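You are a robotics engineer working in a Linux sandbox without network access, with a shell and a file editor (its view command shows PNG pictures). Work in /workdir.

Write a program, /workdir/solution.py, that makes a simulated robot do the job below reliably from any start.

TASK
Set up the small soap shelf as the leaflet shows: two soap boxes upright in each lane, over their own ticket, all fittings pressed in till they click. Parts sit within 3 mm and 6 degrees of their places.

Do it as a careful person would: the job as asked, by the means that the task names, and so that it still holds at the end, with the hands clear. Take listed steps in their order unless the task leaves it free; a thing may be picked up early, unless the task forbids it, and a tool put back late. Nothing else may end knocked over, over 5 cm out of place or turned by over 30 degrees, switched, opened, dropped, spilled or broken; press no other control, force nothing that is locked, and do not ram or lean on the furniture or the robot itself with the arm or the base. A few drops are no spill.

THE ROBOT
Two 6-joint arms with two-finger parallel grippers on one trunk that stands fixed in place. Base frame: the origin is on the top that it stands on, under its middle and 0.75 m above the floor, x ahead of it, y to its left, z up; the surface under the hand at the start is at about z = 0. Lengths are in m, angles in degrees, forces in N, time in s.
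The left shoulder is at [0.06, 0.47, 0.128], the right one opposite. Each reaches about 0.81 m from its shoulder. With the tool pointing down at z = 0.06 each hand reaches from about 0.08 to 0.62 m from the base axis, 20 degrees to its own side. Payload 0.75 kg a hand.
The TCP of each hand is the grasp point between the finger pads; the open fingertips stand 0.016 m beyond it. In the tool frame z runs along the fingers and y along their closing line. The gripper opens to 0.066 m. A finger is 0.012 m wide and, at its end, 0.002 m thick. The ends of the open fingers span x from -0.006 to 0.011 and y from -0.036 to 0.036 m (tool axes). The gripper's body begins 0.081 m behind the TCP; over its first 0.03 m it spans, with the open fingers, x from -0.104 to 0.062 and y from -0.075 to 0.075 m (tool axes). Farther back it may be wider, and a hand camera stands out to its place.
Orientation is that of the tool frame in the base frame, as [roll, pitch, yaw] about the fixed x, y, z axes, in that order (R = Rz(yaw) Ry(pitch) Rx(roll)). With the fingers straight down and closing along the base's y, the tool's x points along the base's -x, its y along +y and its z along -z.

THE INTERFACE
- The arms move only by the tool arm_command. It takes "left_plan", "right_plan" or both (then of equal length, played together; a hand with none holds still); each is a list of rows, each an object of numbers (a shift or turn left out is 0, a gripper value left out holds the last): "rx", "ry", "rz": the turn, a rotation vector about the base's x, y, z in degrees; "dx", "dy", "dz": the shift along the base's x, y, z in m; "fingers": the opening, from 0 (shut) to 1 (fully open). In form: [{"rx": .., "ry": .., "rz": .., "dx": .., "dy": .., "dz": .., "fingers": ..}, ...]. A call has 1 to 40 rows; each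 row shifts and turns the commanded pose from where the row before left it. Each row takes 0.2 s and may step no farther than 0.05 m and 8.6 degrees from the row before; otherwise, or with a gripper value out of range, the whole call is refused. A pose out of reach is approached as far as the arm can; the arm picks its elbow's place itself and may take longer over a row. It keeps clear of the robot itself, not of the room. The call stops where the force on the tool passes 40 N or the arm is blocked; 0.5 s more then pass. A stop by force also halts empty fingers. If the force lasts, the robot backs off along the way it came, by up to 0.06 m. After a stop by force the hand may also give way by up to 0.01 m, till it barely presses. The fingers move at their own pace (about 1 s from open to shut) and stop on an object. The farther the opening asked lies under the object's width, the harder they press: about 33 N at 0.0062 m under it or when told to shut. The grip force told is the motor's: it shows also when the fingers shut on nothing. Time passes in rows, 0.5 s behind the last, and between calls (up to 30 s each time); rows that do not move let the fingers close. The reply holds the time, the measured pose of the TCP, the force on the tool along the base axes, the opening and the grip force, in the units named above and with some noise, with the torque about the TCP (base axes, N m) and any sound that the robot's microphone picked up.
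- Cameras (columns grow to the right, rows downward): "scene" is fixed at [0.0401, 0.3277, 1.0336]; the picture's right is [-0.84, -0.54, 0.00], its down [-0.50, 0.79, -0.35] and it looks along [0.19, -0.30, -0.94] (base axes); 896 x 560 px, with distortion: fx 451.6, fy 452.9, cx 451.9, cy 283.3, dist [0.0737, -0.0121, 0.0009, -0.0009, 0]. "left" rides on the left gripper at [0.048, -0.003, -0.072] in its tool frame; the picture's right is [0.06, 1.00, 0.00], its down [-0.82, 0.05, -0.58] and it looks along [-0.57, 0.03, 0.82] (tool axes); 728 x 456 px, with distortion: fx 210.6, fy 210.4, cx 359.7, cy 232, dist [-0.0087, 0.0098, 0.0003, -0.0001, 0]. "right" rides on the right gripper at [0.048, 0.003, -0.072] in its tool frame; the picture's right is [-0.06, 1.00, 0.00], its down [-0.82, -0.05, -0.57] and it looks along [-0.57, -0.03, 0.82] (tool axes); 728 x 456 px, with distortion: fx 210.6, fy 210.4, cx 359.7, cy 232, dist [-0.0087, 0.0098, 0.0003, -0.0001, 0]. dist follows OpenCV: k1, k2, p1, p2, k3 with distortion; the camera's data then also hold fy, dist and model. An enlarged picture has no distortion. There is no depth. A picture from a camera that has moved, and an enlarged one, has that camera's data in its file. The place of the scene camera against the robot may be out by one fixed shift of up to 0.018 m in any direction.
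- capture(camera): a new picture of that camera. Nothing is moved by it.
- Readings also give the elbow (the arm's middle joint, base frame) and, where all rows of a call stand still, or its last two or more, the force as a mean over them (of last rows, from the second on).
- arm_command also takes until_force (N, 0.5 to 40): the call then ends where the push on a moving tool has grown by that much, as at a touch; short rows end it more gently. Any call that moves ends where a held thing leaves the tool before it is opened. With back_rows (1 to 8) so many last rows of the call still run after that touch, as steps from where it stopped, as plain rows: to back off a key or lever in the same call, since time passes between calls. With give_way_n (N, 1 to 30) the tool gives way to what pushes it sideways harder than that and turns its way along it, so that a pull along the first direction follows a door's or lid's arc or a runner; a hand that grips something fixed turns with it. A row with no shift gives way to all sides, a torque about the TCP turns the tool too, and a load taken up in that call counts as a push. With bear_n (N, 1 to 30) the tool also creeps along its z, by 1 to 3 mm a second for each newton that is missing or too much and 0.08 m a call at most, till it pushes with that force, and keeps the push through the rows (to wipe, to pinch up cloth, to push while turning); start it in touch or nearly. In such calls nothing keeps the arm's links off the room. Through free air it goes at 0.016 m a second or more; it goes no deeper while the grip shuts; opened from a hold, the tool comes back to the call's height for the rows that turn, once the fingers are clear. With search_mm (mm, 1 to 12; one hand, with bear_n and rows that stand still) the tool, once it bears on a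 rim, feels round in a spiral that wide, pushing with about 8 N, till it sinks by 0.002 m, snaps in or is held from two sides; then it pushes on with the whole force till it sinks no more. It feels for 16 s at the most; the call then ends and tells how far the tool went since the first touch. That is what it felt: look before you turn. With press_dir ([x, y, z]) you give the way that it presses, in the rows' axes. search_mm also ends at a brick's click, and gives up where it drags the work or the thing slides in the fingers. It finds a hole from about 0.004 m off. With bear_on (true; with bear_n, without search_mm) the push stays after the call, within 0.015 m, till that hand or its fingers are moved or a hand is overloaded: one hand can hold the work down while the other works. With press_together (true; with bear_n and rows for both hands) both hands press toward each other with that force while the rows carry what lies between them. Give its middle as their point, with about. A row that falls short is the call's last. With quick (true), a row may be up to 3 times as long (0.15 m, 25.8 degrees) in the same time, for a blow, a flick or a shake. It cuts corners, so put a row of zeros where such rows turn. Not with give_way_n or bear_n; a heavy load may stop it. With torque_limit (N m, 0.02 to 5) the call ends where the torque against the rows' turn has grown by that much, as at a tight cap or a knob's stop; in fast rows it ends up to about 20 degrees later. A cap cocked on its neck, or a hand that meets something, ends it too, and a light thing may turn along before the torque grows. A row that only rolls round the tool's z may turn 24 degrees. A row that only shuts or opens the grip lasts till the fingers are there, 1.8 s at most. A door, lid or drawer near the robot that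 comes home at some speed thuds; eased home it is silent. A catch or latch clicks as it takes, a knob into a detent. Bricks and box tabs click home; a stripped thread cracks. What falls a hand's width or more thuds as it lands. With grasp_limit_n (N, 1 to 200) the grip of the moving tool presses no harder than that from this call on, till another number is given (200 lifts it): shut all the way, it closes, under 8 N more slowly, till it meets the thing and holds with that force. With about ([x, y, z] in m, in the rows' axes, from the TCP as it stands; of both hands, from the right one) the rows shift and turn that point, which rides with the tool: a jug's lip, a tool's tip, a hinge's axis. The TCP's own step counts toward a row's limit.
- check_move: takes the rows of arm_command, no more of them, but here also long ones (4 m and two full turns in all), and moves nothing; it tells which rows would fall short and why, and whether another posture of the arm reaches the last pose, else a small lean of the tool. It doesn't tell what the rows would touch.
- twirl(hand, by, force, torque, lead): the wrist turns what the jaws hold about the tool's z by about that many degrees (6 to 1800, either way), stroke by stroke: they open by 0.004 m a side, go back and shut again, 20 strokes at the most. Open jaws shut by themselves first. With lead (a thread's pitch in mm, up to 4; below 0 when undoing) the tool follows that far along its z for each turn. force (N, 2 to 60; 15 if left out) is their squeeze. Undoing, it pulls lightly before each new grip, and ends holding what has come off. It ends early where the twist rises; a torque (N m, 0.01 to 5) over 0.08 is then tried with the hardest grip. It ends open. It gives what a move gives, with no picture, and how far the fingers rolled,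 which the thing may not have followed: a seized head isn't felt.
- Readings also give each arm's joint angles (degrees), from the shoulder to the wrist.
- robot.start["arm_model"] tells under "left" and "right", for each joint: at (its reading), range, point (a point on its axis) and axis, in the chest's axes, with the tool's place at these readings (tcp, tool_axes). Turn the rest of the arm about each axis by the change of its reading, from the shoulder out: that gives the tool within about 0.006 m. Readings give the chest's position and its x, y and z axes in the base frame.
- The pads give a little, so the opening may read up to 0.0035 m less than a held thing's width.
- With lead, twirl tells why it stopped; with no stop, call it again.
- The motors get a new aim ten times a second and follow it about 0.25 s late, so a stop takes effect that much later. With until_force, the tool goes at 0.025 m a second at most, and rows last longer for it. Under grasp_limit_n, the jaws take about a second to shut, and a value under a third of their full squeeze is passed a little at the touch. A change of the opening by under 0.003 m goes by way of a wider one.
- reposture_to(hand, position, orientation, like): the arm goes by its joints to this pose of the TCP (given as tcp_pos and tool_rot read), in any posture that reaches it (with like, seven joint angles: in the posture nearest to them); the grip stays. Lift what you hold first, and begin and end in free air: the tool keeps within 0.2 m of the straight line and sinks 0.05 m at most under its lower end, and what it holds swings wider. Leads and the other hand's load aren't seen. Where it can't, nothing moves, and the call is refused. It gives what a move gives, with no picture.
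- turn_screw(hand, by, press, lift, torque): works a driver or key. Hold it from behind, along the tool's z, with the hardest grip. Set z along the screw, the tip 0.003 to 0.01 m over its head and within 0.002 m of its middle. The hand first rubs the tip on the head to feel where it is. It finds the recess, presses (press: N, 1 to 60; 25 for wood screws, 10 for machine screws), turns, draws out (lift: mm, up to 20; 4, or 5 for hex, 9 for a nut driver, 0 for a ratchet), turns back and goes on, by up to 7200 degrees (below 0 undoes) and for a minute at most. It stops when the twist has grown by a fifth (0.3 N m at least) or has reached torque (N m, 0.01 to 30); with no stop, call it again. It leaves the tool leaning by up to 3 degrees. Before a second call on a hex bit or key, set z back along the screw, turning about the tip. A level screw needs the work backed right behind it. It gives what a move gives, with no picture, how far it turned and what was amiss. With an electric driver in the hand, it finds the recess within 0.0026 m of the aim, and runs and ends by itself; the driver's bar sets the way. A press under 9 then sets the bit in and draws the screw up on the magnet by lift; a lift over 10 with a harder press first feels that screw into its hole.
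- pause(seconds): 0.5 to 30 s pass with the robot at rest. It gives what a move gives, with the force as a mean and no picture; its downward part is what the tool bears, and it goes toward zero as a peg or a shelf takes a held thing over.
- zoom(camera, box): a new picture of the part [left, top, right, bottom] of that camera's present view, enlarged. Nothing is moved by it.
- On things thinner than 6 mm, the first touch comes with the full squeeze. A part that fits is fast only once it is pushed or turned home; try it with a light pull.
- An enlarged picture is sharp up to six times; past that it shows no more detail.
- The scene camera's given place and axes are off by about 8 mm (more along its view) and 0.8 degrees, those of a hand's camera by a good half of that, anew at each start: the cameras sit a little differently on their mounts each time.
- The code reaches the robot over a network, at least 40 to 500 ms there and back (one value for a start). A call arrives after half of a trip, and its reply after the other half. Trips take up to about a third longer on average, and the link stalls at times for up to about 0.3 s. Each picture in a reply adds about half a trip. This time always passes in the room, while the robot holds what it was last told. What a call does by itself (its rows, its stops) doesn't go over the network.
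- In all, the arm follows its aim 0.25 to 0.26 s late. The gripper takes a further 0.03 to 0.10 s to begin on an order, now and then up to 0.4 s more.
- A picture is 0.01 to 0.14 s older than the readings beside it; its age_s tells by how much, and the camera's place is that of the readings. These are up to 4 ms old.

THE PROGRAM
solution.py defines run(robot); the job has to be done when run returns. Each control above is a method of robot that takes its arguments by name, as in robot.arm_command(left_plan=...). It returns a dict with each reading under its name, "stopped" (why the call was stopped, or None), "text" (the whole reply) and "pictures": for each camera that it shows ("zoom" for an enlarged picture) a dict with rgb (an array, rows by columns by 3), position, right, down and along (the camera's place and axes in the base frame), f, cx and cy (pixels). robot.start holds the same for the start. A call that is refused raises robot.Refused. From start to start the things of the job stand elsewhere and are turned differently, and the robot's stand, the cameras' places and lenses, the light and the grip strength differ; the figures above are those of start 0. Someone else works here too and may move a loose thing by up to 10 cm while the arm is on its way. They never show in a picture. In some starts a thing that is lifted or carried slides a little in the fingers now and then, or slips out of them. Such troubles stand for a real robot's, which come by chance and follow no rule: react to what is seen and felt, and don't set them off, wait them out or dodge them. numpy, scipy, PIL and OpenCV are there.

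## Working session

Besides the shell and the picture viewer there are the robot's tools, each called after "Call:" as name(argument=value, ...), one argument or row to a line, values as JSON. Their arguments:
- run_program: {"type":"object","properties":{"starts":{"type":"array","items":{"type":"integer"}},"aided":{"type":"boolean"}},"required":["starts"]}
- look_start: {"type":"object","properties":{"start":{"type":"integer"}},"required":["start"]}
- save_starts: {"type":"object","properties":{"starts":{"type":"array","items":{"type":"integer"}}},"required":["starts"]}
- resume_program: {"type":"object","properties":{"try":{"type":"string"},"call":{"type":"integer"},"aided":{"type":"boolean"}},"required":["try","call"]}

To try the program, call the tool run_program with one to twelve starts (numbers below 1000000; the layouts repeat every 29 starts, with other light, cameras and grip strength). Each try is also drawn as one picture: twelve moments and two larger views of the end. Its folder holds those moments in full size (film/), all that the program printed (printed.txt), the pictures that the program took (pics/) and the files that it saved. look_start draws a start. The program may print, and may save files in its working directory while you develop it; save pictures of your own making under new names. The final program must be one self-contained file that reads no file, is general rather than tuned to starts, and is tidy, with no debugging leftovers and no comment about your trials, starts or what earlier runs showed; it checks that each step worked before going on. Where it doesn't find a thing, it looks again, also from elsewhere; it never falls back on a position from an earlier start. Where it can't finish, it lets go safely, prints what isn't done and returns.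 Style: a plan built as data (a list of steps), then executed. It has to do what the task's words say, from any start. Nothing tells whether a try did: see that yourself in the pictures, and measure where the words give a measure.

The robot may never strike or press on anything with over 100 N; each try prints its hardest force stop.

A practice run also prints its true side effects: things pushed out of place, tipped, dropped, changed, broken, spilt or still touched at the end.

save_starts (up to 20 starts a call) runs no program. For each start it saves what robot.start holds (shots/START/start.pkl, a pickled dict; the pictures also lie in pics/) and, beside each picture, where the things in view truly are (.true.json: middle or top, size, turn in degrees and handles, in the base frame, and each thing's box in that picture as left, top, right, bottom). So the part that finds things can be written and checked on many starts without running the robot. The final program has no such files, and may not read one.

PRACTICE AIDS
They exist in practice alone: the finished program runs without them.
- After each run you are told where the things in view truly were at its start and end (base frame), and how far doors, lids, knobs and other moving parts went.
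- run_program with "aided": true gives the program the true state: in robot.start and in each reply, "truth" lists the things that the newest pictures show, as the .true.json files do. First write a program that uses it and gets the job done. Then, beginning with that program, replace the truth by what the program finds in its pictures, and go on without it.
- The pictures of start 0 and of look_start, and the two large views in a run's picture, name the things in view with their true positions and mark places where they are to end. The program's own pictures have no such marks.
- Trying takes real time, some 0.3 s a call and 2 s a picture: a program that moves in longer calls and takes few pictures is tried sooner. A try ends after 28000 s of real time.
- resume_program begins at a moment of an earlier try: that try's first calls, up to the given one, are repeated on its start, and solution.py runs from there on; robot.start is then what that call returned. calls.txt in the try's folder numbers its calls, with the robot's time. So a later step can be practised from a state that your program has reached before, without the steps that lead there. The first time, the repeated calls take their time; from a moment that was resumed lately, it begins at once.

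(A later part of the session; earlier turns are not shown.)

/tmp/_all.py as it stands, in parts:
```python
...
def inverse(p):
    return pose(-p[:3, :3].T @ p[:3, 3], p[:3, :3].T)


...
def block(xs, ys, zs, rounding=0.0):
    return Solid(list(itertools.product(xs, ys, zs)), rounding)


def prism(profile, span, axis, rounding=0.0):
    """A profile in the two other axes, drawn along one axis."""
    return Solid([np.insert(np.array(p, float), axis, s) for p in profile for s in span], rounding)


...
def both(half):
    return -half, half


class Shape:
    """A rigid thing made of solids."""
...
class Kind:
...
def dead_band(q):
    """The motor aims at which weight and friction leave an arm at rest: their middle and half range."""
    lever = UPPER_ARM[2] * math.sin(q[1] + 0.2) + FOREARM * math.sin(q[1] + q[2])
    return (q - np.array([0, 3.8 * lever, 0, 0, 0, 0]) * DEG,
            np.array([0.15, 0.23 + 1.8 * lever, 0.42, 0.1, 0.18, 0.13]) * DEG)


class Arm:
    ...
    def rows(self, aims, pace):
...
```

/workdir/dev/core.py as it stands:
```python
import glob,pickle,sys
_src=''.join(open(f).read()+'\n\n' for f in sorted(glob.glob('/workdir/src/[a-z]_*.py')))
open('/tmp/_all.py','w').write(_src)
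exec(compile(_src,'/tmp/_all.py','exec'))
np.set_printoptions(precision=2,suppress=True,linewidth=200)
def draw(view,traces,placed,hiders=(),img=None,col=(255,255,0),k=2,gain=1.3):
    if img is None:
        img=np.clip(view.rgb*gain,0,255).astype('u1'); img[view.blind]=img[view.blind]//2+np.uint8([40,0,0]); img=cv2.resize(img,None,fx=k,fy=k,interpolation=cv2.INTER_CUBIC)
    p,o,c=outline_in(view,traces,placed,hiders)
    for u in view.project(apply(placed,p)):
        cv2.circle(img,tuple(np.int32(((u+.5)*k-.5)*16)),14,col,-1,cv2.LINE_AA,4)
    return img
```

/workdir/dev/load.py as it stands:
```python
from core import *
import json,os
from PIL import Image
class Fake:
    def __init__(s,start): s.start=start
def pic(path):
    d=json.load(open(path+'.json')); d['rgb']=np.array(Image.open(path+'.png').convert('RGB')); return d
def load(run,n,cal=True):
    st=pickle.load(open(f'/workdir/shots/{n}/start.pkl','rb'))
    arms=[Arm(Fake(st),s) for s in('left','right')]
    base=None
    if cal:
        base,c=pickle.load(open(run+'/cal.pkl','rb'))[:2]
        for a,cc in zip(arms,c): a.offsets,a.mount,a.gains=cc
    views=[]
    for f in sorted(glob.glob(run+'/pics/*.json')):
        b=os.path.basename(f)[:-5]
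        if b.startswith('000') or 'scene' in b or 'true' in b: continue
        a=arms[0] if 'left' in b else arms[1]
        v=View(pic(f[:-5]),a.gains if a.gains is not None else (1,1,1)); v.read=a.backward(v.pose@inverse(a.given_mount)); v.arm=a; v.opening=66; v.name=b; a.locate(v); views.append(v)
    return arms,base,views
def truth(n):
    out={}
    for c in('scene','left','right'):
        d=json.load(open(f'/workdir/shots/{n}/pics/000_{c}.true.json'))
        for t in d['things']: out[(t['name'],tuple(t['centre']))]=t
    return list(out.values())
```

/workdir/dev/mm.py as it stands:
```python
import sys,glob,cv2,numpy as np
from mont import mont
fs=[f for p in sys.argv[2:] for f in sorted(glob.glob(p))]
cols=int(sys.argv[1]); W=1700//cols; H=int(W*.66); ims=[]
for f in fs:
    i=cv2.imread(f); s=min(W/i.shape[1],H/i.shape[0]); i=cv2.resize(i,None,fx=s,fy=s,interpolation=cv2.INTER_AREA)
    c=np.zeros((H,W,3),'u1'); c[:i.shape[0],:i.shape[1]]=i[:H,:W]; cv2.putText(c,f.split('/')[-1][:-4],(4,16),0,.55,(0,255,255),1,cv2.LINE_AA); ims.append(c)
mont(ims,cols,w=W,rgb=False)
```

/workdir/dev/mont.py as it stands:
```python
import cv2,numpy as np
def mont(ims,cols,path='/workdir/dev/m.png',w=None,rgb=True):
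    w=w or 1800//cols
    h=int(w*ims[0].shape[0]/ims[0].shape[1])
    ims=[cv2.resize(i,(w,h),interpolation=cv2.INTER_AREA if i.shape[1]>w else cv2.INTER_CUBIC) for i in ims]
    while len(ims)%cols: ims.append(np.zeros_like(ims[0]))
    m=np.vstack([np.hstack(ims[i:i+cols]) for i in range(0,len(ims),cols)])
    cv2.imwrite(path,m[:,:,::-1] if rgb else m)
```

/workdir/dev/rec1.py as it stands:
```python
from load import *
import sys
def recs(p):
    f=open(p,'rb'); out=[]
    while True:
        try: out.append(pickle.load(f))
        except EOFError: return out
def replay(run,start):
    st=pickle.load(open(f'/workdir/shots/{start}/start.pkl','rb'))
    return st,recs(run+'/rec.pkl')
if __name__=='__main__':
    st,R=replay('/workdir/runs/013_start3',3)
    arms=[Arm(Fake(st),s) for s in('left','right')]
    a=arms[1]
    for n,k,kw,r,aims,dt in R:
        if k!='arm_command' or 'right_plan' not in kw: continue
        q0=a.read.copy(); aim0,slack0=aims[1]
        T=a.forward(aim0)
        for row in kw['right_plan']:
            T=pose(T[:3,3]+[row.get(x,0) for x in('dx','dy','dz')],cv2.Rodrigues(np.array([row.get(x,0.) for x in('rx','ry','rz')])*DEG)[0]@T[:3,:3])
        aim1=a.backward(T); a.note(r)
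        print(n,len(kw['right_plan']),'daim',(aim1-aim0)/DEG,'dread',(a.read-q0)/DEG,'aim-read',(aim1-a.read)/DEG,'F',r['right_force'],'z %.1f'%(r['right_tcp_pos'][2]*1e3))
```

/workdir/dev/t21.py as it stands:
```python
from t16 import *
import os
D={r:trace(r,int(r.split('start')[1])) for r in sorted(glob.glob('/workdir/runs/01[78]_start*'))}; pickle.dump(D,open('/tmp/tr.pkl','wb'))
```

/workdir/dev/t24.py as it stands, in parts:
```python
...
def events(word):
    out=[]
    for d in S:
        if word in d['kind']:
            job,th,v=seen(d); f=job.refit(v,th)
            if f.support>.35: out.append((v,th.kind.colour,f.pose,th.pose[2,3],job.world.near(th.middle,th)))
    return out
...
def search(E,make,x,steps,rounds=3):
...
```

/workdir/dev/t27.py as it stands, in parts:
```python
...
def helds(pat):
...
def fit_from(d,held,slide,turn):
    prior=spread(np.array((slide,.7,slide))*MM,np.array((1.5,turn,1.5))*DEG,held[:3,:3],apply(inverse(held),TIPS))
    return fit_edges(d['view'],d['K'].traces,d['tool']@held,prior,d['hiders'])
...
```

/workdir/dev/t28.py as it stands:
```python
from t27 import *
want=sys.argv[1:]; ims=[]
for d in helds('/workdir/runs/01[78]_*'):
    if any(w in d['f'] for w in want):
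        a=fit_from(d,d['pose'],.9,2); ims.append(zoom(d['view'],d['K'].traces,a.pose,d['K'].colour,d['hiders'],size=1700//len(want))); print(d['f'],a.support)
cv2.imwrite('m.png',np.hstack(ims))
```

View /workdir/dev/m.png

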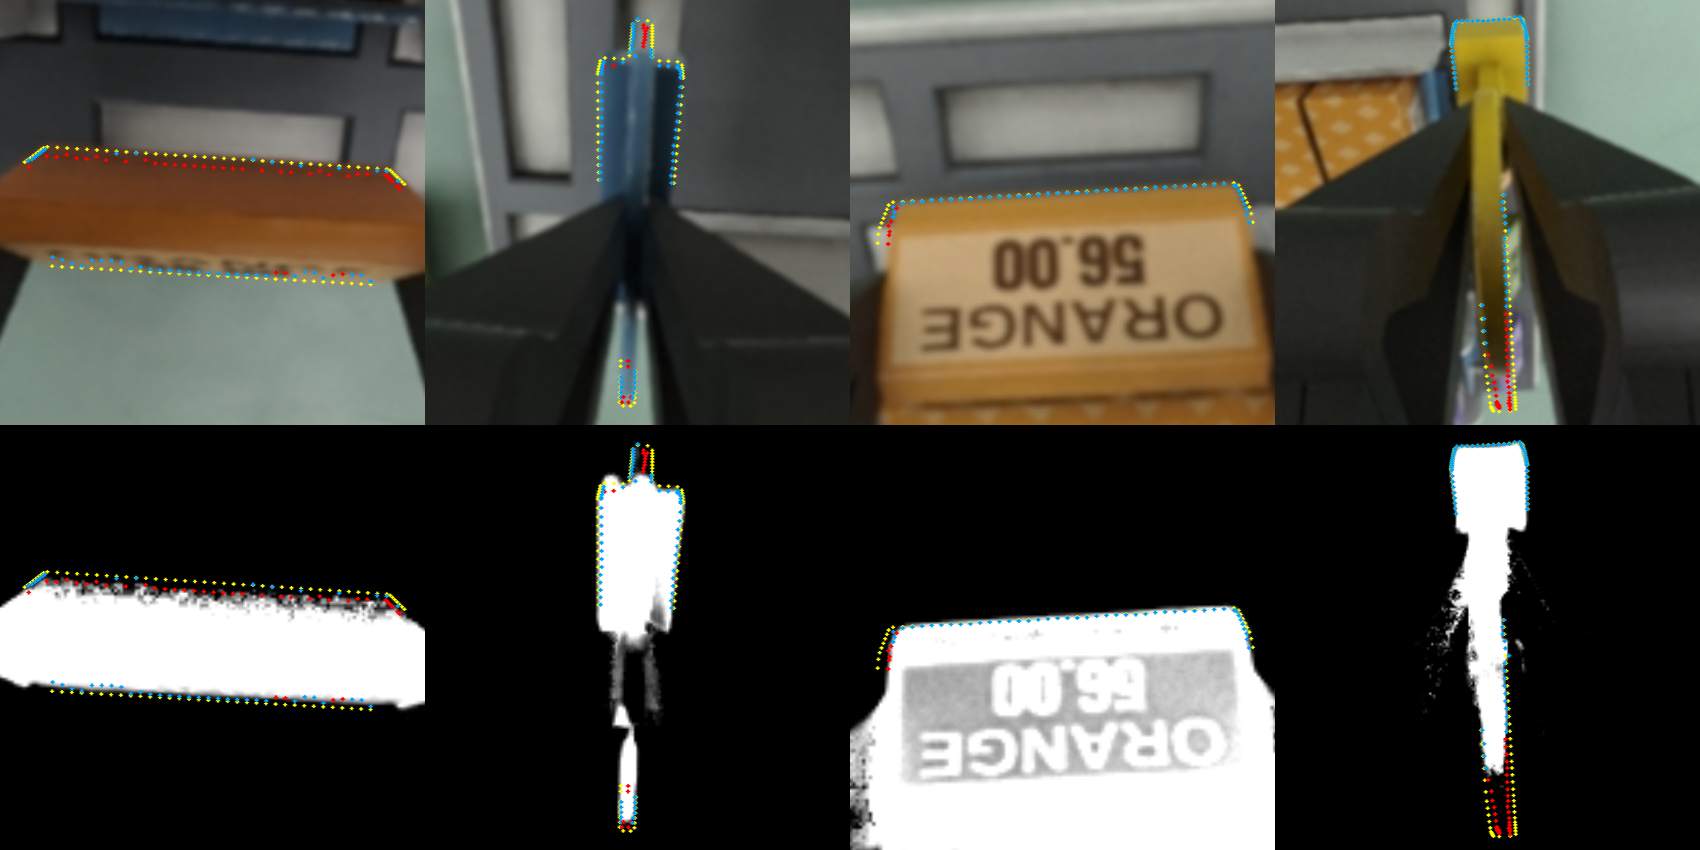

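```bash
cd /workdir/dev; cat > t29.py <<'E'
from t27 import *
import t24
from t24 import events,search
H=[d for d in helds('/workdir/runs/01[78]_*') if d['kind']=='flag' and not any(x in d['f'] for x in('1/held581','1/held598','6/held675','5/held72'))]
E=events('flag'); print(len(H),len(E))
base=t24.score
def score(E,shape):
    a=base(E,shape); o=[]
    for d in H:
        d['K']=Kind('x','yellow',1,shape,[],True); f=fit_from(d,d['pose'],.9,2); o.append((f.support,(inverse(d['tool'])@f.pose)[2,3]/MM-d['pose'][2,3]/MM))
    o=np.array(o); return a[0]+1-o[:,0].mean(),a[1],np.percentile(o[:,0],[0,10,50]),o[:,1].mean()
t24.score=score
def make(rx,rz,zc,t,sx,sy,b,bh):
    return Shape([block(both(b),both(b),(0,bh),ROUND),block(both(sx),both(sy),(17,64),ROUND),prism([(rx*x,zc+rz*z) for x,z in arc((0,0),1,0,340,18)],both(t),1)])
search(E,make,[22,22,83,1.5,3.9,3,10,18],[1.5,1.5,1.5,.3,.5,.4,.3,1])
E
python3 t29.py; python3 mm.py 3 '../runs/018_start[3567]/v2[5-9]a.jpg' '../runs/018_start[3567]/v30a.jpg'; grep -h "the flag at" ../runs/01[78]_*/log.txt | cut -c1-150
```

```text
11 8
[22, 22, 83, 1.5, 3.9, 3, 10, 18] (np.float64(0.4101572281536756), array([0.87, 0.9 , 0.94]), array([0.66, 0.68, 0.79]), np.float64(0.03170250321939056))
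[22, 22, 83, 1.5, 3.4, 3, 10, 18] (np.float64(0.40389440299477797), array([0.87, 0.9 , 0.95]), array([0.66, 0.68, 0.8 ]), np.float64(0.04241473708522392))
[21.25, 22, 82.25, 1.5, 3.15, 3.2, 9.85, 19.0] (np.float64(0.370261673205616), array([0.86, 0.89, 0.95]), array([0.65, 0.7 , 0.82]), np.float64(-0.029898433335248532))
[21.25, 22, 82.25, 1.5, 3.15, 3.2, 9.85, 19.0] (np.float64(0.370261673205616), array([0.86, 0.89, 0.95]), array([0.65, 0.7 , 0.82]), np.float64(-0.029898433335248532))
#26 call 612 t=1181 the flag at 134, -65 mm on the base right final from [456.3 -128.3 52.3] tips (0, 0, 36) slant 0/0
#23 call 553 t=1019 the flag at 134, -65 mm on the base right final from [452.6 -285.0 52.3] tips (0, 0, 36) slant 0/0
#22 call 534 t=959 the flag at 134, -65 mm on the base right final from [354.4 -270.8 52.3] tips (0, 0, 36) slant 15/15
#27 call 625 t=1224 the flag at 134, -65 mm on the base right final from [420.1 -209.8 52.3] tips (0, 0, 36) slant 0/0
#24 call 518 t=795 the flag at 134, -65 mm on the base right final from [520.2 -244.7 52.3] tips (0, 0, 36) slant 0/0
  inspect the flag at 134, -65 mm on the base 0.69
#31 call 692 t=1320 the flag at 134, -65 mm on the base right final from [511.6 -247.6 52.3] tips (0, 0, 36) slant 0/0
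  inspect the flag at 134, -65 mm on the base 0.86
#29 call 653 t=1359 the flag at 134, -65 mm on the base right final from [287.7 -268.8 52.3] tips (0, 0, 36) slant 0/0
  inspect the flag at 134, -65 mm on the base 0.91
#30 call 644 t=1300 the flag at 134, -65 mm on the base right final from [431.3 -140.8 52.3] tips (0, 0, 36) slant 0/0
  inspect the flag at 134, -65 mm on the base 0.85
```

View /workdir/dev/m.png

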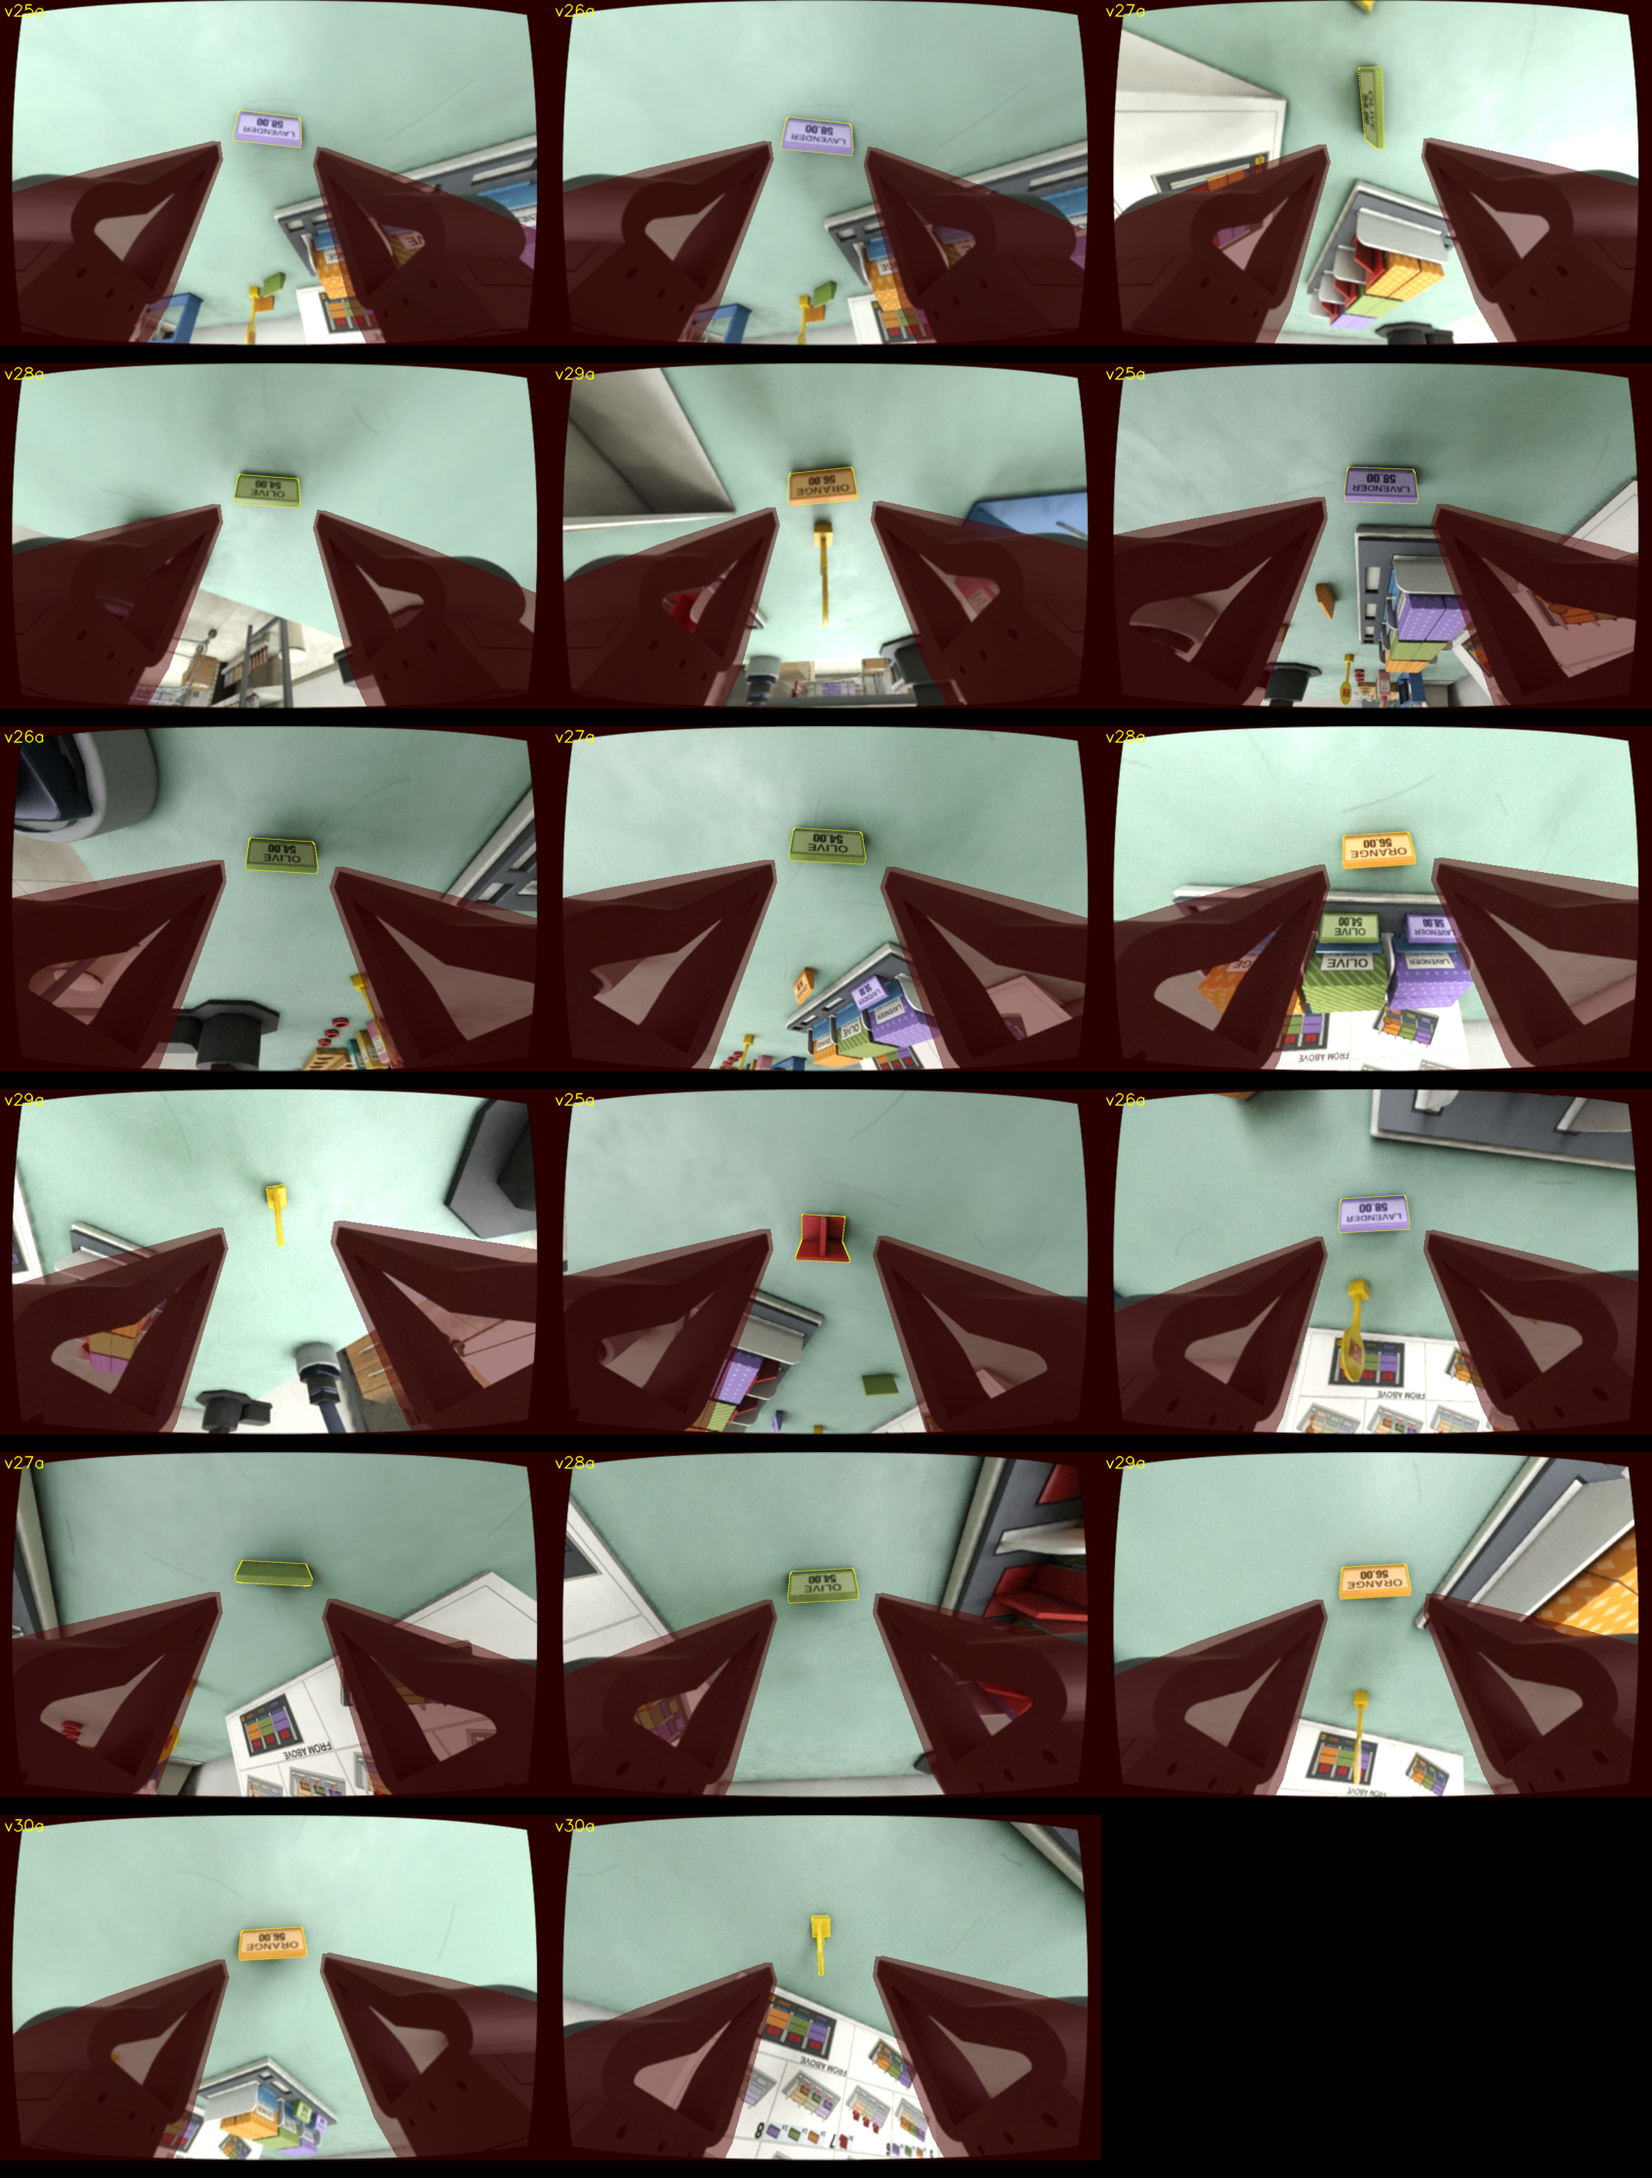

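```bash
cd /workdir/dev; sed -n 455,495p ../runs/018_start5/log.txt | cut -c1-200; sed -n 435,470p ../runs/018_start6/log.txt | cut -c1-200; python3 t28.py 018_start7/held654 018_start6/held663 018_start3/held529 017_start0/held622
```

```text
    at [0.4 -1.5 -0.9] [0.1 -0.0 0.4] F [-3.1 1.2 4.5] 
#31 call 692 t=1320 the flag at 134, -65 mm on the base right final from [511.6 -247.6 52.3] tips (0, 0, 36) slant 0/0
  seen 0.88 108 [-0.4 0.2 -0.1 0.2 -0.1 -0.3] | no truth
    at [0.0 0.9 -4.1] [-0.2 0.1 0.1] F [-0.6 1.2 1.6] 
    at [0.5 1.5 -1.0] [-0.2 -0.2 -0.0] F [2.9 -6.2 -0.4] 
    at [0.6 -0.2 -3.1] [-0.5 -0.3 0.0] F [1.7 -0.1 1.2] 
    at [-0.2 1.2 1.4] [0.1 -0.1 -0.0] F [-0.6 1.0 2.5] 
  gripped 4.8 of 6 F 33.0
  held 0.94 92 [0.0 -0.1 -4.4 0.1 -6.7 -0.6] open 4.8 | no truth
  TROUBLE at call 703: the flag has slid in the fingers; open 4.8 tips [311.9 -81.6 104.3]
  held 0.96 88 [0.1 0.1 0.2 0.2 -0.4 0.0] open 4.8 | no truth
  base 0.96 109 [0.7 -0.6 -1.0 -0.2 -0.2 0.0]
    at [0.1 -0.7 0.6] [-0.1 0.2 0.0] F [-0.0 1.2 1.5] 
    at [1.1 0.7 0.6] [0.2 -0.1 -0.0] F [-0.5 0.2 1.7] 
    at [-2.1 1.3 0.2] [0.2 0.2 -0.1] F [5.0 -2.4 -1.5] 
    at [2.5 -1.7 -2.1] [-0.5 -0.9 0.1] F [1.5 -0.1 0.7] 
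    at [-0.9 0.0 0.7] [-0.2 -0.2 0.0] F [5.1 -2.8 -2.1] 
    at [-1.9 0.1 4.8] [0.2 0.4 0.1] F [-0.2 -1.5 13.5] 
    at [-0.6 -0.8 -0.7] [-0.0 -0.1 -0.3] F [-2.2 1.7 11.8] 
    at [-0.6 -0.9 -1.0] [-0.1 -0.0 -0.3] F [-0.9 2.7 17.2] 
    at [-0.6 -1.0 -1.0] [-0.2 0.2 -0.3] F [0.6 0.6 19.5] 
    at [-0.6 -1.1 -1.2] [-0.2 0.4 -0.3] F [-1.7 3.4 24.2] 
    at [-0.5 -1.2 -1.8] [-0.4 0.5 -0.4] F [0.1 3.0 25.5] 
  TROUBLE at call 717: the flag does not click; open 4.8 tips [308.7 -77.5 52.2]
  held 0.97 88 [0.4 -0.2 0.1 -0.3 -0.2 -0.4] open 4.8 | no truth
  base 0.95 106 [0.7 -0.7 -1.0 -0.2 -0.2 0.0]
    at [0.1 -0.4 0.4] [0.1 -0.2 -0.1] F [-0.9 0.8 1.8] 
    at [0.6 1.8 0.0] [0.1 -0.2 -0.1] F [-0.6 -0.1 2.5] 
    at [0.7 0.1 -0.7] [-0.4 -0.2 0.1] F [0.1 -0.4 0.8] 
    at [-0.4 -0.1 0.7] [-0.0 0.2 0.2] F [0.6 -0.1 2.8] 
    at [-0.5 -0.5 -1.6] [-0.0 0.2 0.1] F [-1.9 1.6 10.2] 
    at [-0.4 -0.7 -1.8] [0.3 0.3 0.1] F [-1.8 2.6 15.4] 
    at [-0.3 -1.2 -1.7] [0.2 0.3 0.1] F [0.1 1.4 15.8] 
    at [0.2 -1.3 -2.8] [0.2 0.3 -0.4] F [-2.4 4.4 23.4] 
    at [0.4 -1.3 -3.1] [0.1 0.3 -0.4] F [2.0 2.2 22.3] 
    >> call 731 arm_command  : snap
    at [2.0 -0.8 -4.8] [-0.4 0.3 -0.7] F [2.5 2.7 25.2] 
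    at [2.6 -0.5 -4.7] [-0.3 0.1 -0.9] F [4.6 -1.0 5.6] 
  inspect the divider at -126, 14 mm on the base 0.91
  inspect the divider at -42, 14 mm on the base 0.88
  inspect the divider at 42, 14 mm on the base 0.83
    at [-0.2 -0.4 0.3] [-0.2 -0.0 0.1] F [4.3 -2.1 7.3] 
#29 call 653 t=1359 the flag at 134, -65 mm on the base right final from [287.7 -268.8 52.3] tips (0, 0, 36) slant 0/0
  seen 0.96 111 [1.1 3.2 -0.0 0.2 -0.4 3.9] | no truth
    at [-0.9 -1.5 -0.2] [-0.2 -0.2 0.3] F [0.0 0.5 2.3] 
    at [0.1 0.1 -1.0] [0.2 0.1 0.0] F [-0.8 -0.2 2.4] 
    at [0.6 -0.3 1.1] [0.0 -0.0 -0.0] F [0.4 0.1 1.5] 
  gripped 4.8 of 6 F 33.0
  held 0.75 74 [0.4 0.5 0.2 -0.1 -0.5 0.3] open 4.8 | no truth
  base 0.91 75 [-1.3 -1.1 0.4 -0.2 0.2 0.0]
    at [-0.6 -0.4 0.1] [-0.2 -0.3 0.3] F [-0.6 0.6 1.5] 
    at [-1.3 0.1 1.0] [-0.1 -0.2 0.3] F [0.0 0.3 1.7] 
    at [1.1 0.6 -1.9] [-0.2 -0.3 -0.0] F [-1.1 0.6 1.5] 
    at [-0.1 1.7 6.2] [0.1 0.2 -0.3] F [1.3 0.4 15.9] 
    at [-0.6 1.6 6.1] [0.4 0.5 -0.1] F [-0.5 -0.3 19.0] 
    at [-1.1 0.9 5.8] [0.5 0.6 -0.1] F [0.3 -0.1 21.8] 
    at [-1.2 0.6 5.8] [0.4 0.6 -0.1] F [0.4 -0.3 22.8] 
    at [-1.3 -0.0 5.5] [0.3 0.7 -0.1] F [-2.4 0.7 28.2] 
  TROUBLE at call 671: the flag does not click; open 4.8 tips [339.8 -86.4 56.1]
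  held 0.87 81 [0.2 -0.4 0.8 -0.5 -5.6 -1.0] open 4.8 | no truth
  TROUBLE at call 675: the flag has slid in the fingers; open 4.8 tips [341.0 -88.5 101.7]
  held 0.96 85 [-0.0 0.0 -0.4 -0.0 0.1 -0.0] open 4.8 | no truth
  base 0.88 74 [-1.4 -0.9 0.3 -0.2 0.2 -0.0]
    at [-0.2 -0.0 0.5] [-0.0 0.1 -0.1] F [-1.5 0.6 2.9] 
    at [-0.0 -0.4 0.1] [0.0 0.3 0.1] F [-1.0 0.7 2.8] 
    at [0.1 -0.9 0.9] [0.1 0.1 0.1] F [-1.5 0.6 4.3] 
    at [0.1 -0.8 0.7] [0.1 0.2 0.1] F [3.2 -2.2 7.3] 
    at [0.0 -0.9 0.6] [0.0 0.2 0.1] F [3.0 -2.4 13.4] 
    at [0.0 -0.9 0.5] [0.0 0.2 0.1] F [3.0 -1.4 16.2] 
    at [0.2 -1.5 0.2] [-0.1 0.3 -0.1] F [-2.6 2.3 23.7] 
    >> call 686 arm_command  : snap
    at [1.1 -1.3 -0.8] [-0.2 0.1 -0.2] F [0.3 2.1 29.1] 
    at [1.6 -1.4 -1.3] [-0.4 -0.0 -0.3] F [6.2 -3.3 5.0] 
  inspect the divider at -126, 14 mm on the base 0.58
  inspect the divider at -42, 14 mm on the base 0.87
  inspect the divider at 42, 14 mm on the base 0.85
  inspect the divider at 126, 14 mm on the base 0.86
/017_start0/held622.pkl 0.797752808988764
/018_start3/held529.pkl 0.7311827956989247
/018_start6/held663.pkl 0.7474747474747475
/018_start7/held654.pkl 0.8111111111111111
```

View /workdir/dev/m.png

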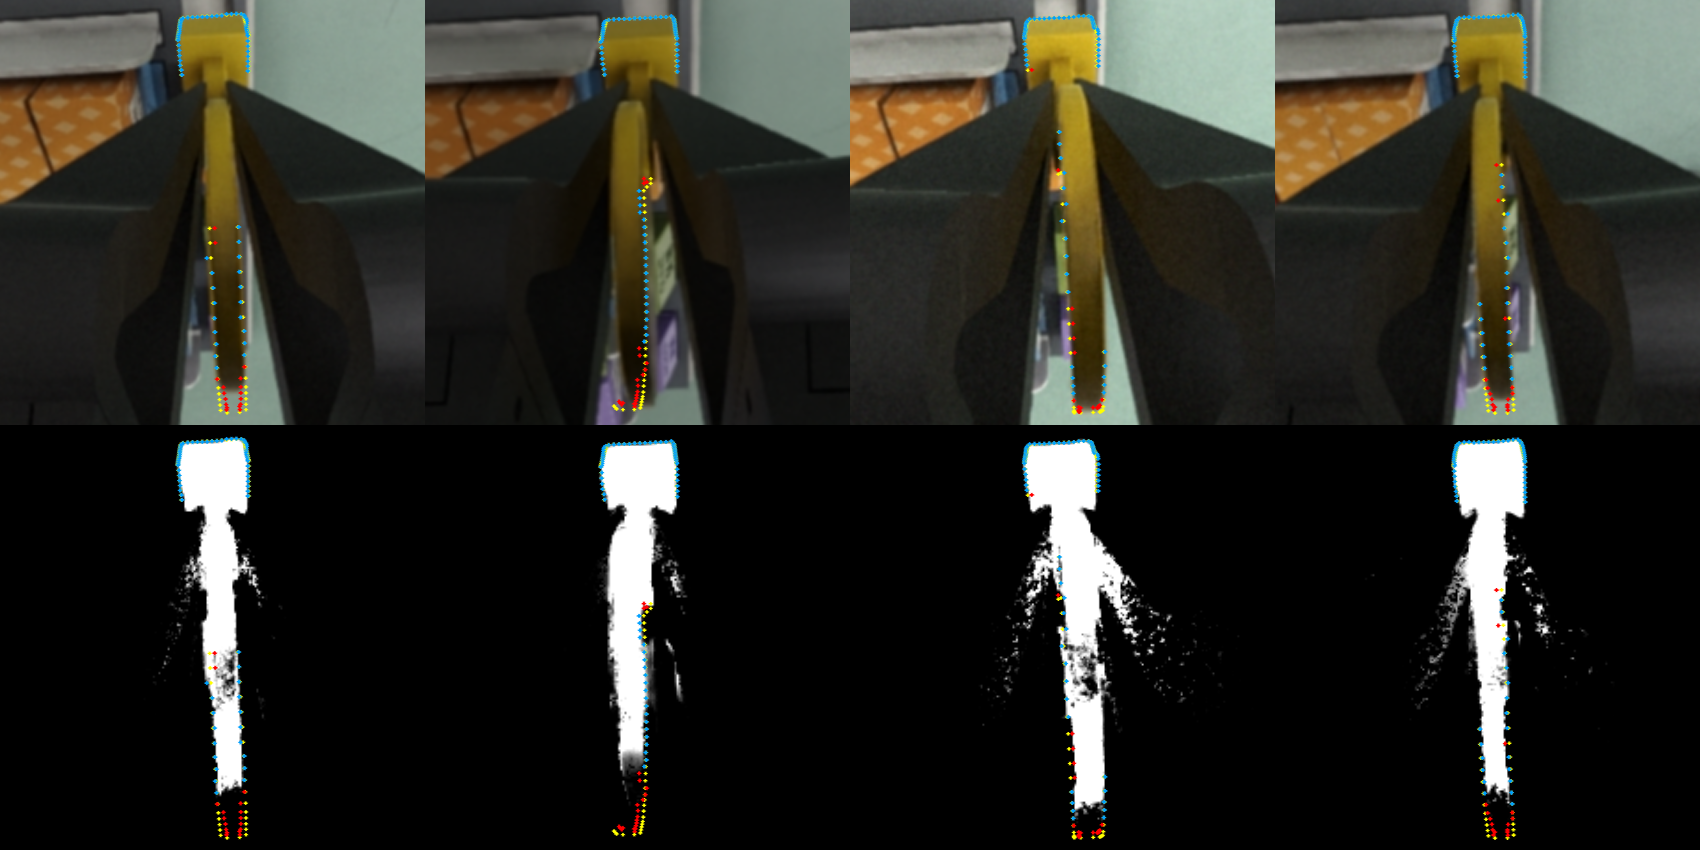

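```bash
cd /workdir/dev; cat > t30.py <<'E'
import re,glob,sys,numpy as np
by={}
for f in sorted(glob.glob(sys.argv[1]+'/log.txt')):
    L=open(f).read().split('\n'); kind=None
    for i,l in enumerate(L):
        m=re.match(r'#\d+ call \d+ t=\d+ the (.*) at',l)
        if m: kind=m[1].split()[-1]
        if ': snap' in l:
            g=lambda l:[np.array(x.split(),float) for x in re.findall(r'\[(.*?)\]',l)]
            a,b=g(L[i-1]),g(L[i+1])
            if len(a)==3 and len(b)==3: by.setdefault(kind,[]).append((a[2][2],b[2][2],b[0][2]))
for k,v in by.items():
    v=np.array(v); print(k,len(v),'before',np.percentile(v[:,0],[10,50,90,100]).round(0),'after',np.percentile(v[:,1],[10,50,90,100]).round(0),'z',np.percentile(v[:,2],[0,10,50,90,100]).round(1))
print(by['flag'])
E
python3 t30.py '../runs/01[78]_*'
```

```text
divider 32 before [ 2.  6. 14. 20.] after [ 8. 12. 16. 18.] z [-1.9 -1.2 -0.6  0.2  1.1]
fence 24 before [ 2.  3. 12. 12.] after [ 5. 11. 15. 18.] z [-2.5 -2.3 -1.6  0.8  1.5]
stop 27 before [-0.  2.  6. 13.] after [ 1.  8. 14. 15.] z [-2.6 -2.  -1.  -0.4 -0.3]
ticket 22 before [ 9. 10. 13. 14.] after [ 9. 12. 16. 17.] z [-2.9 -1.4 -0.4  0.2  0.8]
flag 7 before [ 2.  3. 23. 24.] after [ 5. 12. 27. 29.] z [-4.8 -3.9 -1.1  2.   4.7]
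box 1 before [0. 0. 0. 0.] after [8. 8. 8. 8.] z [-0.6 -0.6 -0.6 -0.6 -0.6]
[(np.float64(1.6), np.float64(11.8), np.float64(0.2)), (np.float64(2.4), np.float64(12.3), np.float64(4.7)), (np.float64(2.7), np.float64(14.7), np.float64(-1.5)), (np.float64(2.8), np.float64(5.5), np.float64(-1.1)), (np.float64(22.3), np.float64(25.2), np.float64(-4.8)), (np.float64(23.7), np.float64(29.1), np.float64(-0.8)), (np.float64(2.4), np.float64(3.4), np.float64(-3.3))]
```

```bash
cd /workdir/dev; python3 fin.py ../runs/01[78]_*; python3 t21.py; cat > t31.py <<'E'
from load import *
D=pickle.load(open('/tmp/tr.pkl','rb')); run=[k for k in D if sys.argv[1] in k][0]; lo,hi=map(int,sys.argv[2:4])
np.set_printoptions(formatter={'float':'{:6.2f}'.format})
for d in D[run]:
    if lo<=d['n']<=hi:
        mid,half=dead_band(d['q1']); tau=d['J'].T@np.r_[d['F'],d['M']]
        print(d['n'],len(d['path'])-1,'q',d['q1'][[1,2,4]]/DEG,'daim',(d['path'][-1]-d['path'][0])[[1,2,4]]/DEG,'dq',(d['q1']-d['q0'])[[1,2,4]]/DEG,'aim-mid',(d['path'][-1]-mid)[[1,2,4]]/DEG,'half %.2f'%(half[1]/DEG),'tau',tau[[1,2,4]])
E
python3 t31.py 018_start7 521 532; python3 t31.py 018_start7 552 567
```

```text
s/017_start0 boxes [-2.0 -0.0 0.1]0 [1.0 -1.0 0.1]0 [-1.0 -0.0 0.1]0 [-1.0 -1.5 0.1]0 [-2.0 0.5 0.1]0 [-1.0 -0.5 0.1]0 | odd [(16, 630, '[0.0 -0.3 0.5]', 0, 4)] unseen [6, 13, 18]
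s/017_start1 boxes [1.0 1.0 0.1]0 [1.0 2.0 0.1]0 [0.0 2.0 1.1]0 [1.0 -0.5 0.1]0 [-1.0 1.5 0.1]0 [1.0 1.5 0.1]0 | odd [(6, 607, '[0.0 0.0 1.5]', 0, 0)] unseen [4, 14, 17, 18]
s/017_start2 boxes [-1.9 1.4 0.1]-1 [-1.1 0.3 0.1]0 [-1.9 0.9 0.1]0 [-1.3 0.5 0.1]-1 [-0.3 0.4 0.1]-1 [-0.4 -0.3 0.1]0 | odd [] unseen [4, 14, 17, 18]
s/017_start4 boxes [0.4 0.9 0.1]0 [-0.6 0.0 1.1]0 [-0.5 2.1 1.1]0 [-0.6 -0.5 0.1]0 [-0.5 0.5 0.1]0 [-0.4 1.6 0.1]0 | odd [(5, 645, '[-0.3 -0.0 1.5]', 0, 0), (6, 645, '[-0.2 -0.9 1.5]', 0, 0), (16, 645, '[-0.3 0.6 0.5]', 0, 3)] unseen [4, 13, 17, 18]
s/018_start3 boxes [0.0 -0.0 0.1]0 [-1.0 -0.0 0.1]0 [0.0 -0.0 0.1]0 [0.0 0.5 0.1]0 [0.0 -0.5 0.1]0 [1.0 -0.5 0.1]0 | odd [] unseen [6, 14, 18]
s/018_start5 boxes [0.0 2.0 0.1]0 [0.0 1.0 0.1]0 [1.0 -0.0 0.1]0 [1.0 0.5 0.1]0 [2.0 -0.5 0.1]0 [2.0 0.5 0.1]0 | odd [] unseen [5, 15, 18]
s/018_start6 boxes [0.0 1.0 0.1]0 [1.0 1.0 0.1]0 [-1.0 1.0 0.1]0 [-1.0 0.5 0.1]1 [0.0 0.5 0.1]0 [1.0 0.5 0.1]0 | odd [] unseen [6, 13, 17, 18]
s/018_start7 boxes [-1.2 1.8 0.1]-1 [-0.8 1.0 0.1]0 [-1.6 -1.7 0.1]0 [-0.8 2.5 0.1]0 [-1.6 -0.3 0.1]0 [-2.5 -3.0 0.1]0 | odd [] unseen [6, 14, 17, 18]
521 30 q [ 42.50  43.97  84.14] daim [ 27.83 -52.80   6.51] dq [ 27.90 -52.82   6.17] aim-mid [ -0.85  -0.65   0.84] half 1.21 tau [ -1.20  -2.74  -2.25]
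523 7 q [ 56.76  25.05  96.73] daim [ 16.73 -20.16  13.03] dq [ 14.26 -18.92  12.59] aim-mid [  1.75  -1.89   1.28] half 1.27 tau [  1.19   2.08   2.16]
524 2 q [ 54.36  31.58  92.33] daim [ -4.64   7.16  -4.50] dq [ -2.40   6.53  -4.40] aim-mid [ -0.50  -1.26   1.18] half 1.26 tau [ -1.55  -2.92  -2.77]
525 3 q [ 53.74  33.82  90.45] daim [ -0.11   2.68  -2.22] dq [ -0.62   2.25  -1.88] aim-mid [  0.01  -0.83   0.83] half 1.26 tau [ -2.95  -3.37  -2.31]
526 3 q [ 53.38  34.23  90.41] daim [  0.55   0.39   0.02] dq [ -0.36   0.40  -0.04] aim-mid [  0.91  -0.85   0.89] half 1.26 tau [  1.71   2.54   2.04]
527 3 q [ 53.57  34.04  90.81] daim [  0.55   0.39   0.02] dq [  0.18  -0.19   0.40] aim-mid [  1.28  -0.27   0.51] half 1.26 tau [ -2.12  -1.52  -0.46]
528 3 q [ 53.51  34.16  90.60] daim [  0.55   0.39   0.01] dq [ -0.05   0.12  -0.21] aim-mid [  1.88  -0.00   0.74] half 1.26 tau [ -3.88  -1.12   1.10]
529 3 q [ 53.44  34.28  90.50] daim [  0.55   0.39   0.02] dq [ -0.07   0.12  -0.09] aim-mid [  2.50   0.26   0.84] half 1.26 tau [ -8.73  -5.02  -0.65]
530 3 q [ 53.32  34.49  90.36] daim [  0.55   0.38   0.02] dq [ -0.11   0.21  -0.15] aim-mid [  3.16   0.43   1.01] half 1.26 tau [-10.36  -5.74  -0.46]
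531 3 q [ 53.18  34.80  90.15] daim [  0.55   0.38   0.02] dq [ -0.15   0.31  -0.21] aim-mid [  3.85   0.51   1.23] half 1.26 tau [-12.57  -7.26  -0.93]
532 3 q [ 53.07  35.10  89.88] daim [  0.55   0.38   0.02] dq [ -0.11   0.30  -0.27] aim-mid [  4.51   0.59   1.52] half 1.26 tau [-11.39  -5.52   0.39]
552 24 q [ 41.77  45.03  83.62] daim [ 50.87 -82.27  11.54] dq [ 51.52 -82.66  12.07] aim-mid [ -0.99  -0.43   0.50] half 1.20 tau [ -0.81  -2.71  -2.43]
554 8 q [ 56.17  25.96  95.80] daim [ 16.62 -19.74  12.83] dq [ 14.39 -19.07  12.18] aim-mid [  1.36  -1.10   1.15] half 1.26 tau [  1.98   2.65   2.36]
555 2 q [ 56.09  27.77  95.46] daim [ -0.02   0.50   0.50] dq [ -0.08   1.80  -0.34] aim-mid [  1.42  -2.40   2.00] half 1.27 tau [ -1.15  -1.53  -1.29]
556 2 q [ 56.36  24.37  96.97] daim [  0.25  -2.18   0.55] dq [  0.27  -3.40   1.51] aim-mid [  1.39  -1.18   1.03] half 1.26 tau [  1.61   2.27   2.15]
557 2 q [ 56.39  26.11  96.31] daim [ -0.11   1.66  -0.66] dq [  0.03   1.74  -0.66] aim-mid [  1.25  -1.27   1.04] half 1.27 tau [  1.52   2.09   1.87]
558 2 q [ 54.70  30.55  92.89] daim [ -4.44   6.30  -4.38] dq [ -1.69   4.44  -3.42] aim-mid [ -1.51   0.59   0.08] half 1.26 tau [ -0.86  -2.22  -2.36]
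559 2 q [ 54.20  32.04  92.06] daim [ -0.24   0.84  -0.46] dq [ -0.50   1.49  -0.83] aim-mid [ -1.25  -0.06   0.45] half 1.26 tau [ -1.22  -2.79  -2.81]
560 3 q [ 53.03  35.23  89.40] daim [ -0.27   2.58  -2.22] dq [ -1.17   3.19  -2.66] aim-mid [ -0.36  -0.67   0.89] half 1.26 tau [ -2.32  -3.14  -2.36]
561 3 q [ 52.93  35.97  89.09] daim [  0.55   0.39   0.03] dq [ -0.10   0.74  -0.31] aim-mid [  0.29  -1.02   1.24] half 1.26 tau [  0.78   0.23  -0.26]
562 3 q [ 53.03  35.44  89.65] daim [  0.55   0.38   0.02] dq [  0.11  -0.53   0.57] aim-mid [  0.73  -0.11   0.69] half 1.26 tau [  1.75   2.43   1.83]
563 3 q [ 52.99  35.88  89.27] daim [  0.55   0.38   0.02] dq [ -0.04   0.44  -0.39] aim-mid [  1.33  -0.17   1.11] half 1.26 tau [ -0.25   1.05   1.35]
564 3 q [ 53.04  36.01  89.14] daim [  0.55   0.38   0.02] dq [  0.05   0.12  -0.12] aim-mid [  1.83   0.09   1.25] half 1.26 tau [ -2.74  -2.06  -0.87]
565 3 q [ 53.13  36.10  88.80] daim [  0.55   0.38   0.02] dq [  0.09   0.09  -0.35] aim-mid [  2.29   0.37   1.62] half 1.26 tau [ -4.75  -4.33  -2.36]
566 2 q [ 53.32  35.74  88.97] daim [ -0.87   0.04  -0.93] dq [  0.19  -0.36   0.17] aim-mid [  1.23   0.78   0.52] half 1.26 tau [ -1.76  -0.37   0.60]
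567 1 q [ 53.35  35.44  89.45] daim [  0.00   0.00   0.00] dq [  0.03  -0.30   0.47] aim-mid [  1.21   1.08   0.04] half 1.26 tau [  1.94   2.60   1.93]
```

```bash
cd /workdir/dev; cat > t32.py <<'E'
from load import *
D=pickle.load(open('/tmp/tr.pkl','rb')); rows=[]
for run,T in D.items():
    for p,d in zip(T,T[1:]):
        da=d['path'][-1]-d['path'][0]; u=-d['J'][2]/STIFFNESS; f=da@u/(u@u)
        if f>2 and np.linalg.norm(da-f*u)<.15*np.linalg.norm(da) and d['grip']>20 and p['side']==d['side']:
            dq=d['q1']-d['q0']; rows.append(np.r_[f,da/DEG,dq/DEG,d['F']-p['F'],d['J'][:3]@dq/MM,p['F'][2],d['q1'][2]/DEG])
R=np.array(rows); print(len(R))
for name,k in(('all',R[:,0]>0),('contact',(R[:,19]>5)&(abs(R[:,18])<.5)),('contact near',(R[:,19]>5)&(abs(R[:,18])<.5)&(R[:,20]>60))):
    r=R[k]; print(name,k.sum(),'dF/f',(r[:,15].sum()/r[:,0].sum()).round(2),'dq/da',[(j,round(float(r[:,7+j]@r[:,1+j]/(r[:,1+j]@r[:,1+j])),2),round(float(np.sqrt(np.mean(r[:,1+j]**2))),2),round(float(r[:,7+j].std()),2)) for j in range(1,5)])
r=R[(R[:,19]>5)&(abs(R[:,4])>.3)]; print(r[:40][:,[0,2,3,4,5,7,8,9,10,11,12,15,16,17,18]])
E
python3 t32.py
```

```text
73
all 73 dF/f 0.63 dq/da [(1, 0.03, 0.48, 0.19), (2, 0.74, 0.33, 0.25), (3, 0.4, 0.98, 0.42), (4, -1.39, 0.1, 0.26)]
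contact 15 dF/f 1.04 dq/da [(1, -0.21, 0.37, 0.09), (2, 0.75, 0.26, 0.17), (3, 0.25, 0.43, 0.2), (4, -0.73, 0.13, 0.18)]
contact near 9 dF/f 1.22 dq/da [(1, -0.11, 0.32, 0.06), (2, 0.52, 0.21, 0.11), (3, -0.31, 0.19, 0.1), (4, 0.79, 0.11, 0.15)]
[[ 7.88  0.62  0.48  2.21  0.09 -0.39  0.11  0.24  1.17 -0.4   0.08 -4.5  -0.9  -1.08 -2.86]
 [ 5.44  0.44  0.34  1.49  0.07 -0.09  0.33  0.09  0.12 -0.3  -0.03  4.3  -0.   -0.21 -2.9 ]
 [ 6.92  0.83  0.53 -0.32 -0.06  0.03  0.09  1.01 -0.11 -0.67  0.11 -0.5  -1.14 -1.34 -6.19]
 [ 6.66  0.77  0.55  2.56  0.22 -0.31 -0.01  0.55  0.59 -1.02  0.13  0.8   0.2  -0.41 -3.17]
 [ 4.73  0.55  0.39  1.76  0.17 -0.31  0.03  0.06  0.77 -0.28 -0.06  6.8   0.5  -0.49 -1.38]
 [ 2.38  0.3   0.23 -0.64  0.27 -0.02 -0.14  0.37  0.19 -0.4  -0.5   7.2  -0.1   0.2  -0.2 ]
 [ 2.5   0.1   0.09 -0.47 -0.19 -0.05 -0.02  0.03  0.07 -0.04 -0.47  0.8   0.    0.    0.  ]
 [ 3.85  0.54  0.36  0.83  0.09 -0.04  0.07  0.33  0.01 -0.5   0.04 -0.3   0.3   0.01 -2.4 ]
 [ 3.95  0.54  0.36  0.83  0.09 -0.19  0.02  0.24  0.47 -0.35  0.12  2.9   0.2   0.2  -1.69]
 [ 2.07  0.28  0.26 -0.68  0.26  0.02 -0.3   0.63  0.07 -0.56 -0.21 -1.5  -0.2  -0.21 -0.  ]
 [ 4.76  0.45  0.31  0.31 -0.14  0.03  0.44  0.39 -0.03 -0.28  0.47 -1.7  -0.82 -1.13 -5.59]
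 [ 2.05  0.19  0.15 -0.39 -0.06  0.02 -0.02  0.22  0.2  -0.46 -0.05  4.4  -0.4   0.7  -0.9 ]
 [ 4.6   0.55  0.39  0.77  0.02 -0.15 -0.07  0.12  0.41 -0.09  0.07  7.6   0.1   0.1  -0.1 ]
 [ 4.63  0.55  0.38  0.73  0.02 -0.2  -0.11  0.21  0.51 -0.15 -0.07  3.    0.2   0.2  -0.19]
 [ 4.6   0.55  0.38  0.69  0.02 -0.17 -0.15  0.31  0.41 -0.21  0.05  3.6   0.3   0.3  -0.3 ]
 [ 4.57  0.55  0.38  0.65  0.02 -0.15 -0.11  0.3   0.31 -0.27 -0.12 -1.7   0.4   0.1  -0.6 ]
 [ 4.77  0.51  0.36  0.49  0.   -0.07 -0.07  0.25  0.21 -0.26 -0.    1.3  -0.1  -0.2  -0.7 ]
 [ 4.79  0.51  0.36  0.47  0.01 -0.12  0.28  0.18  0.29 -0.4   0.25 -0.9   0.1   0.09 -3.6 ]]
```

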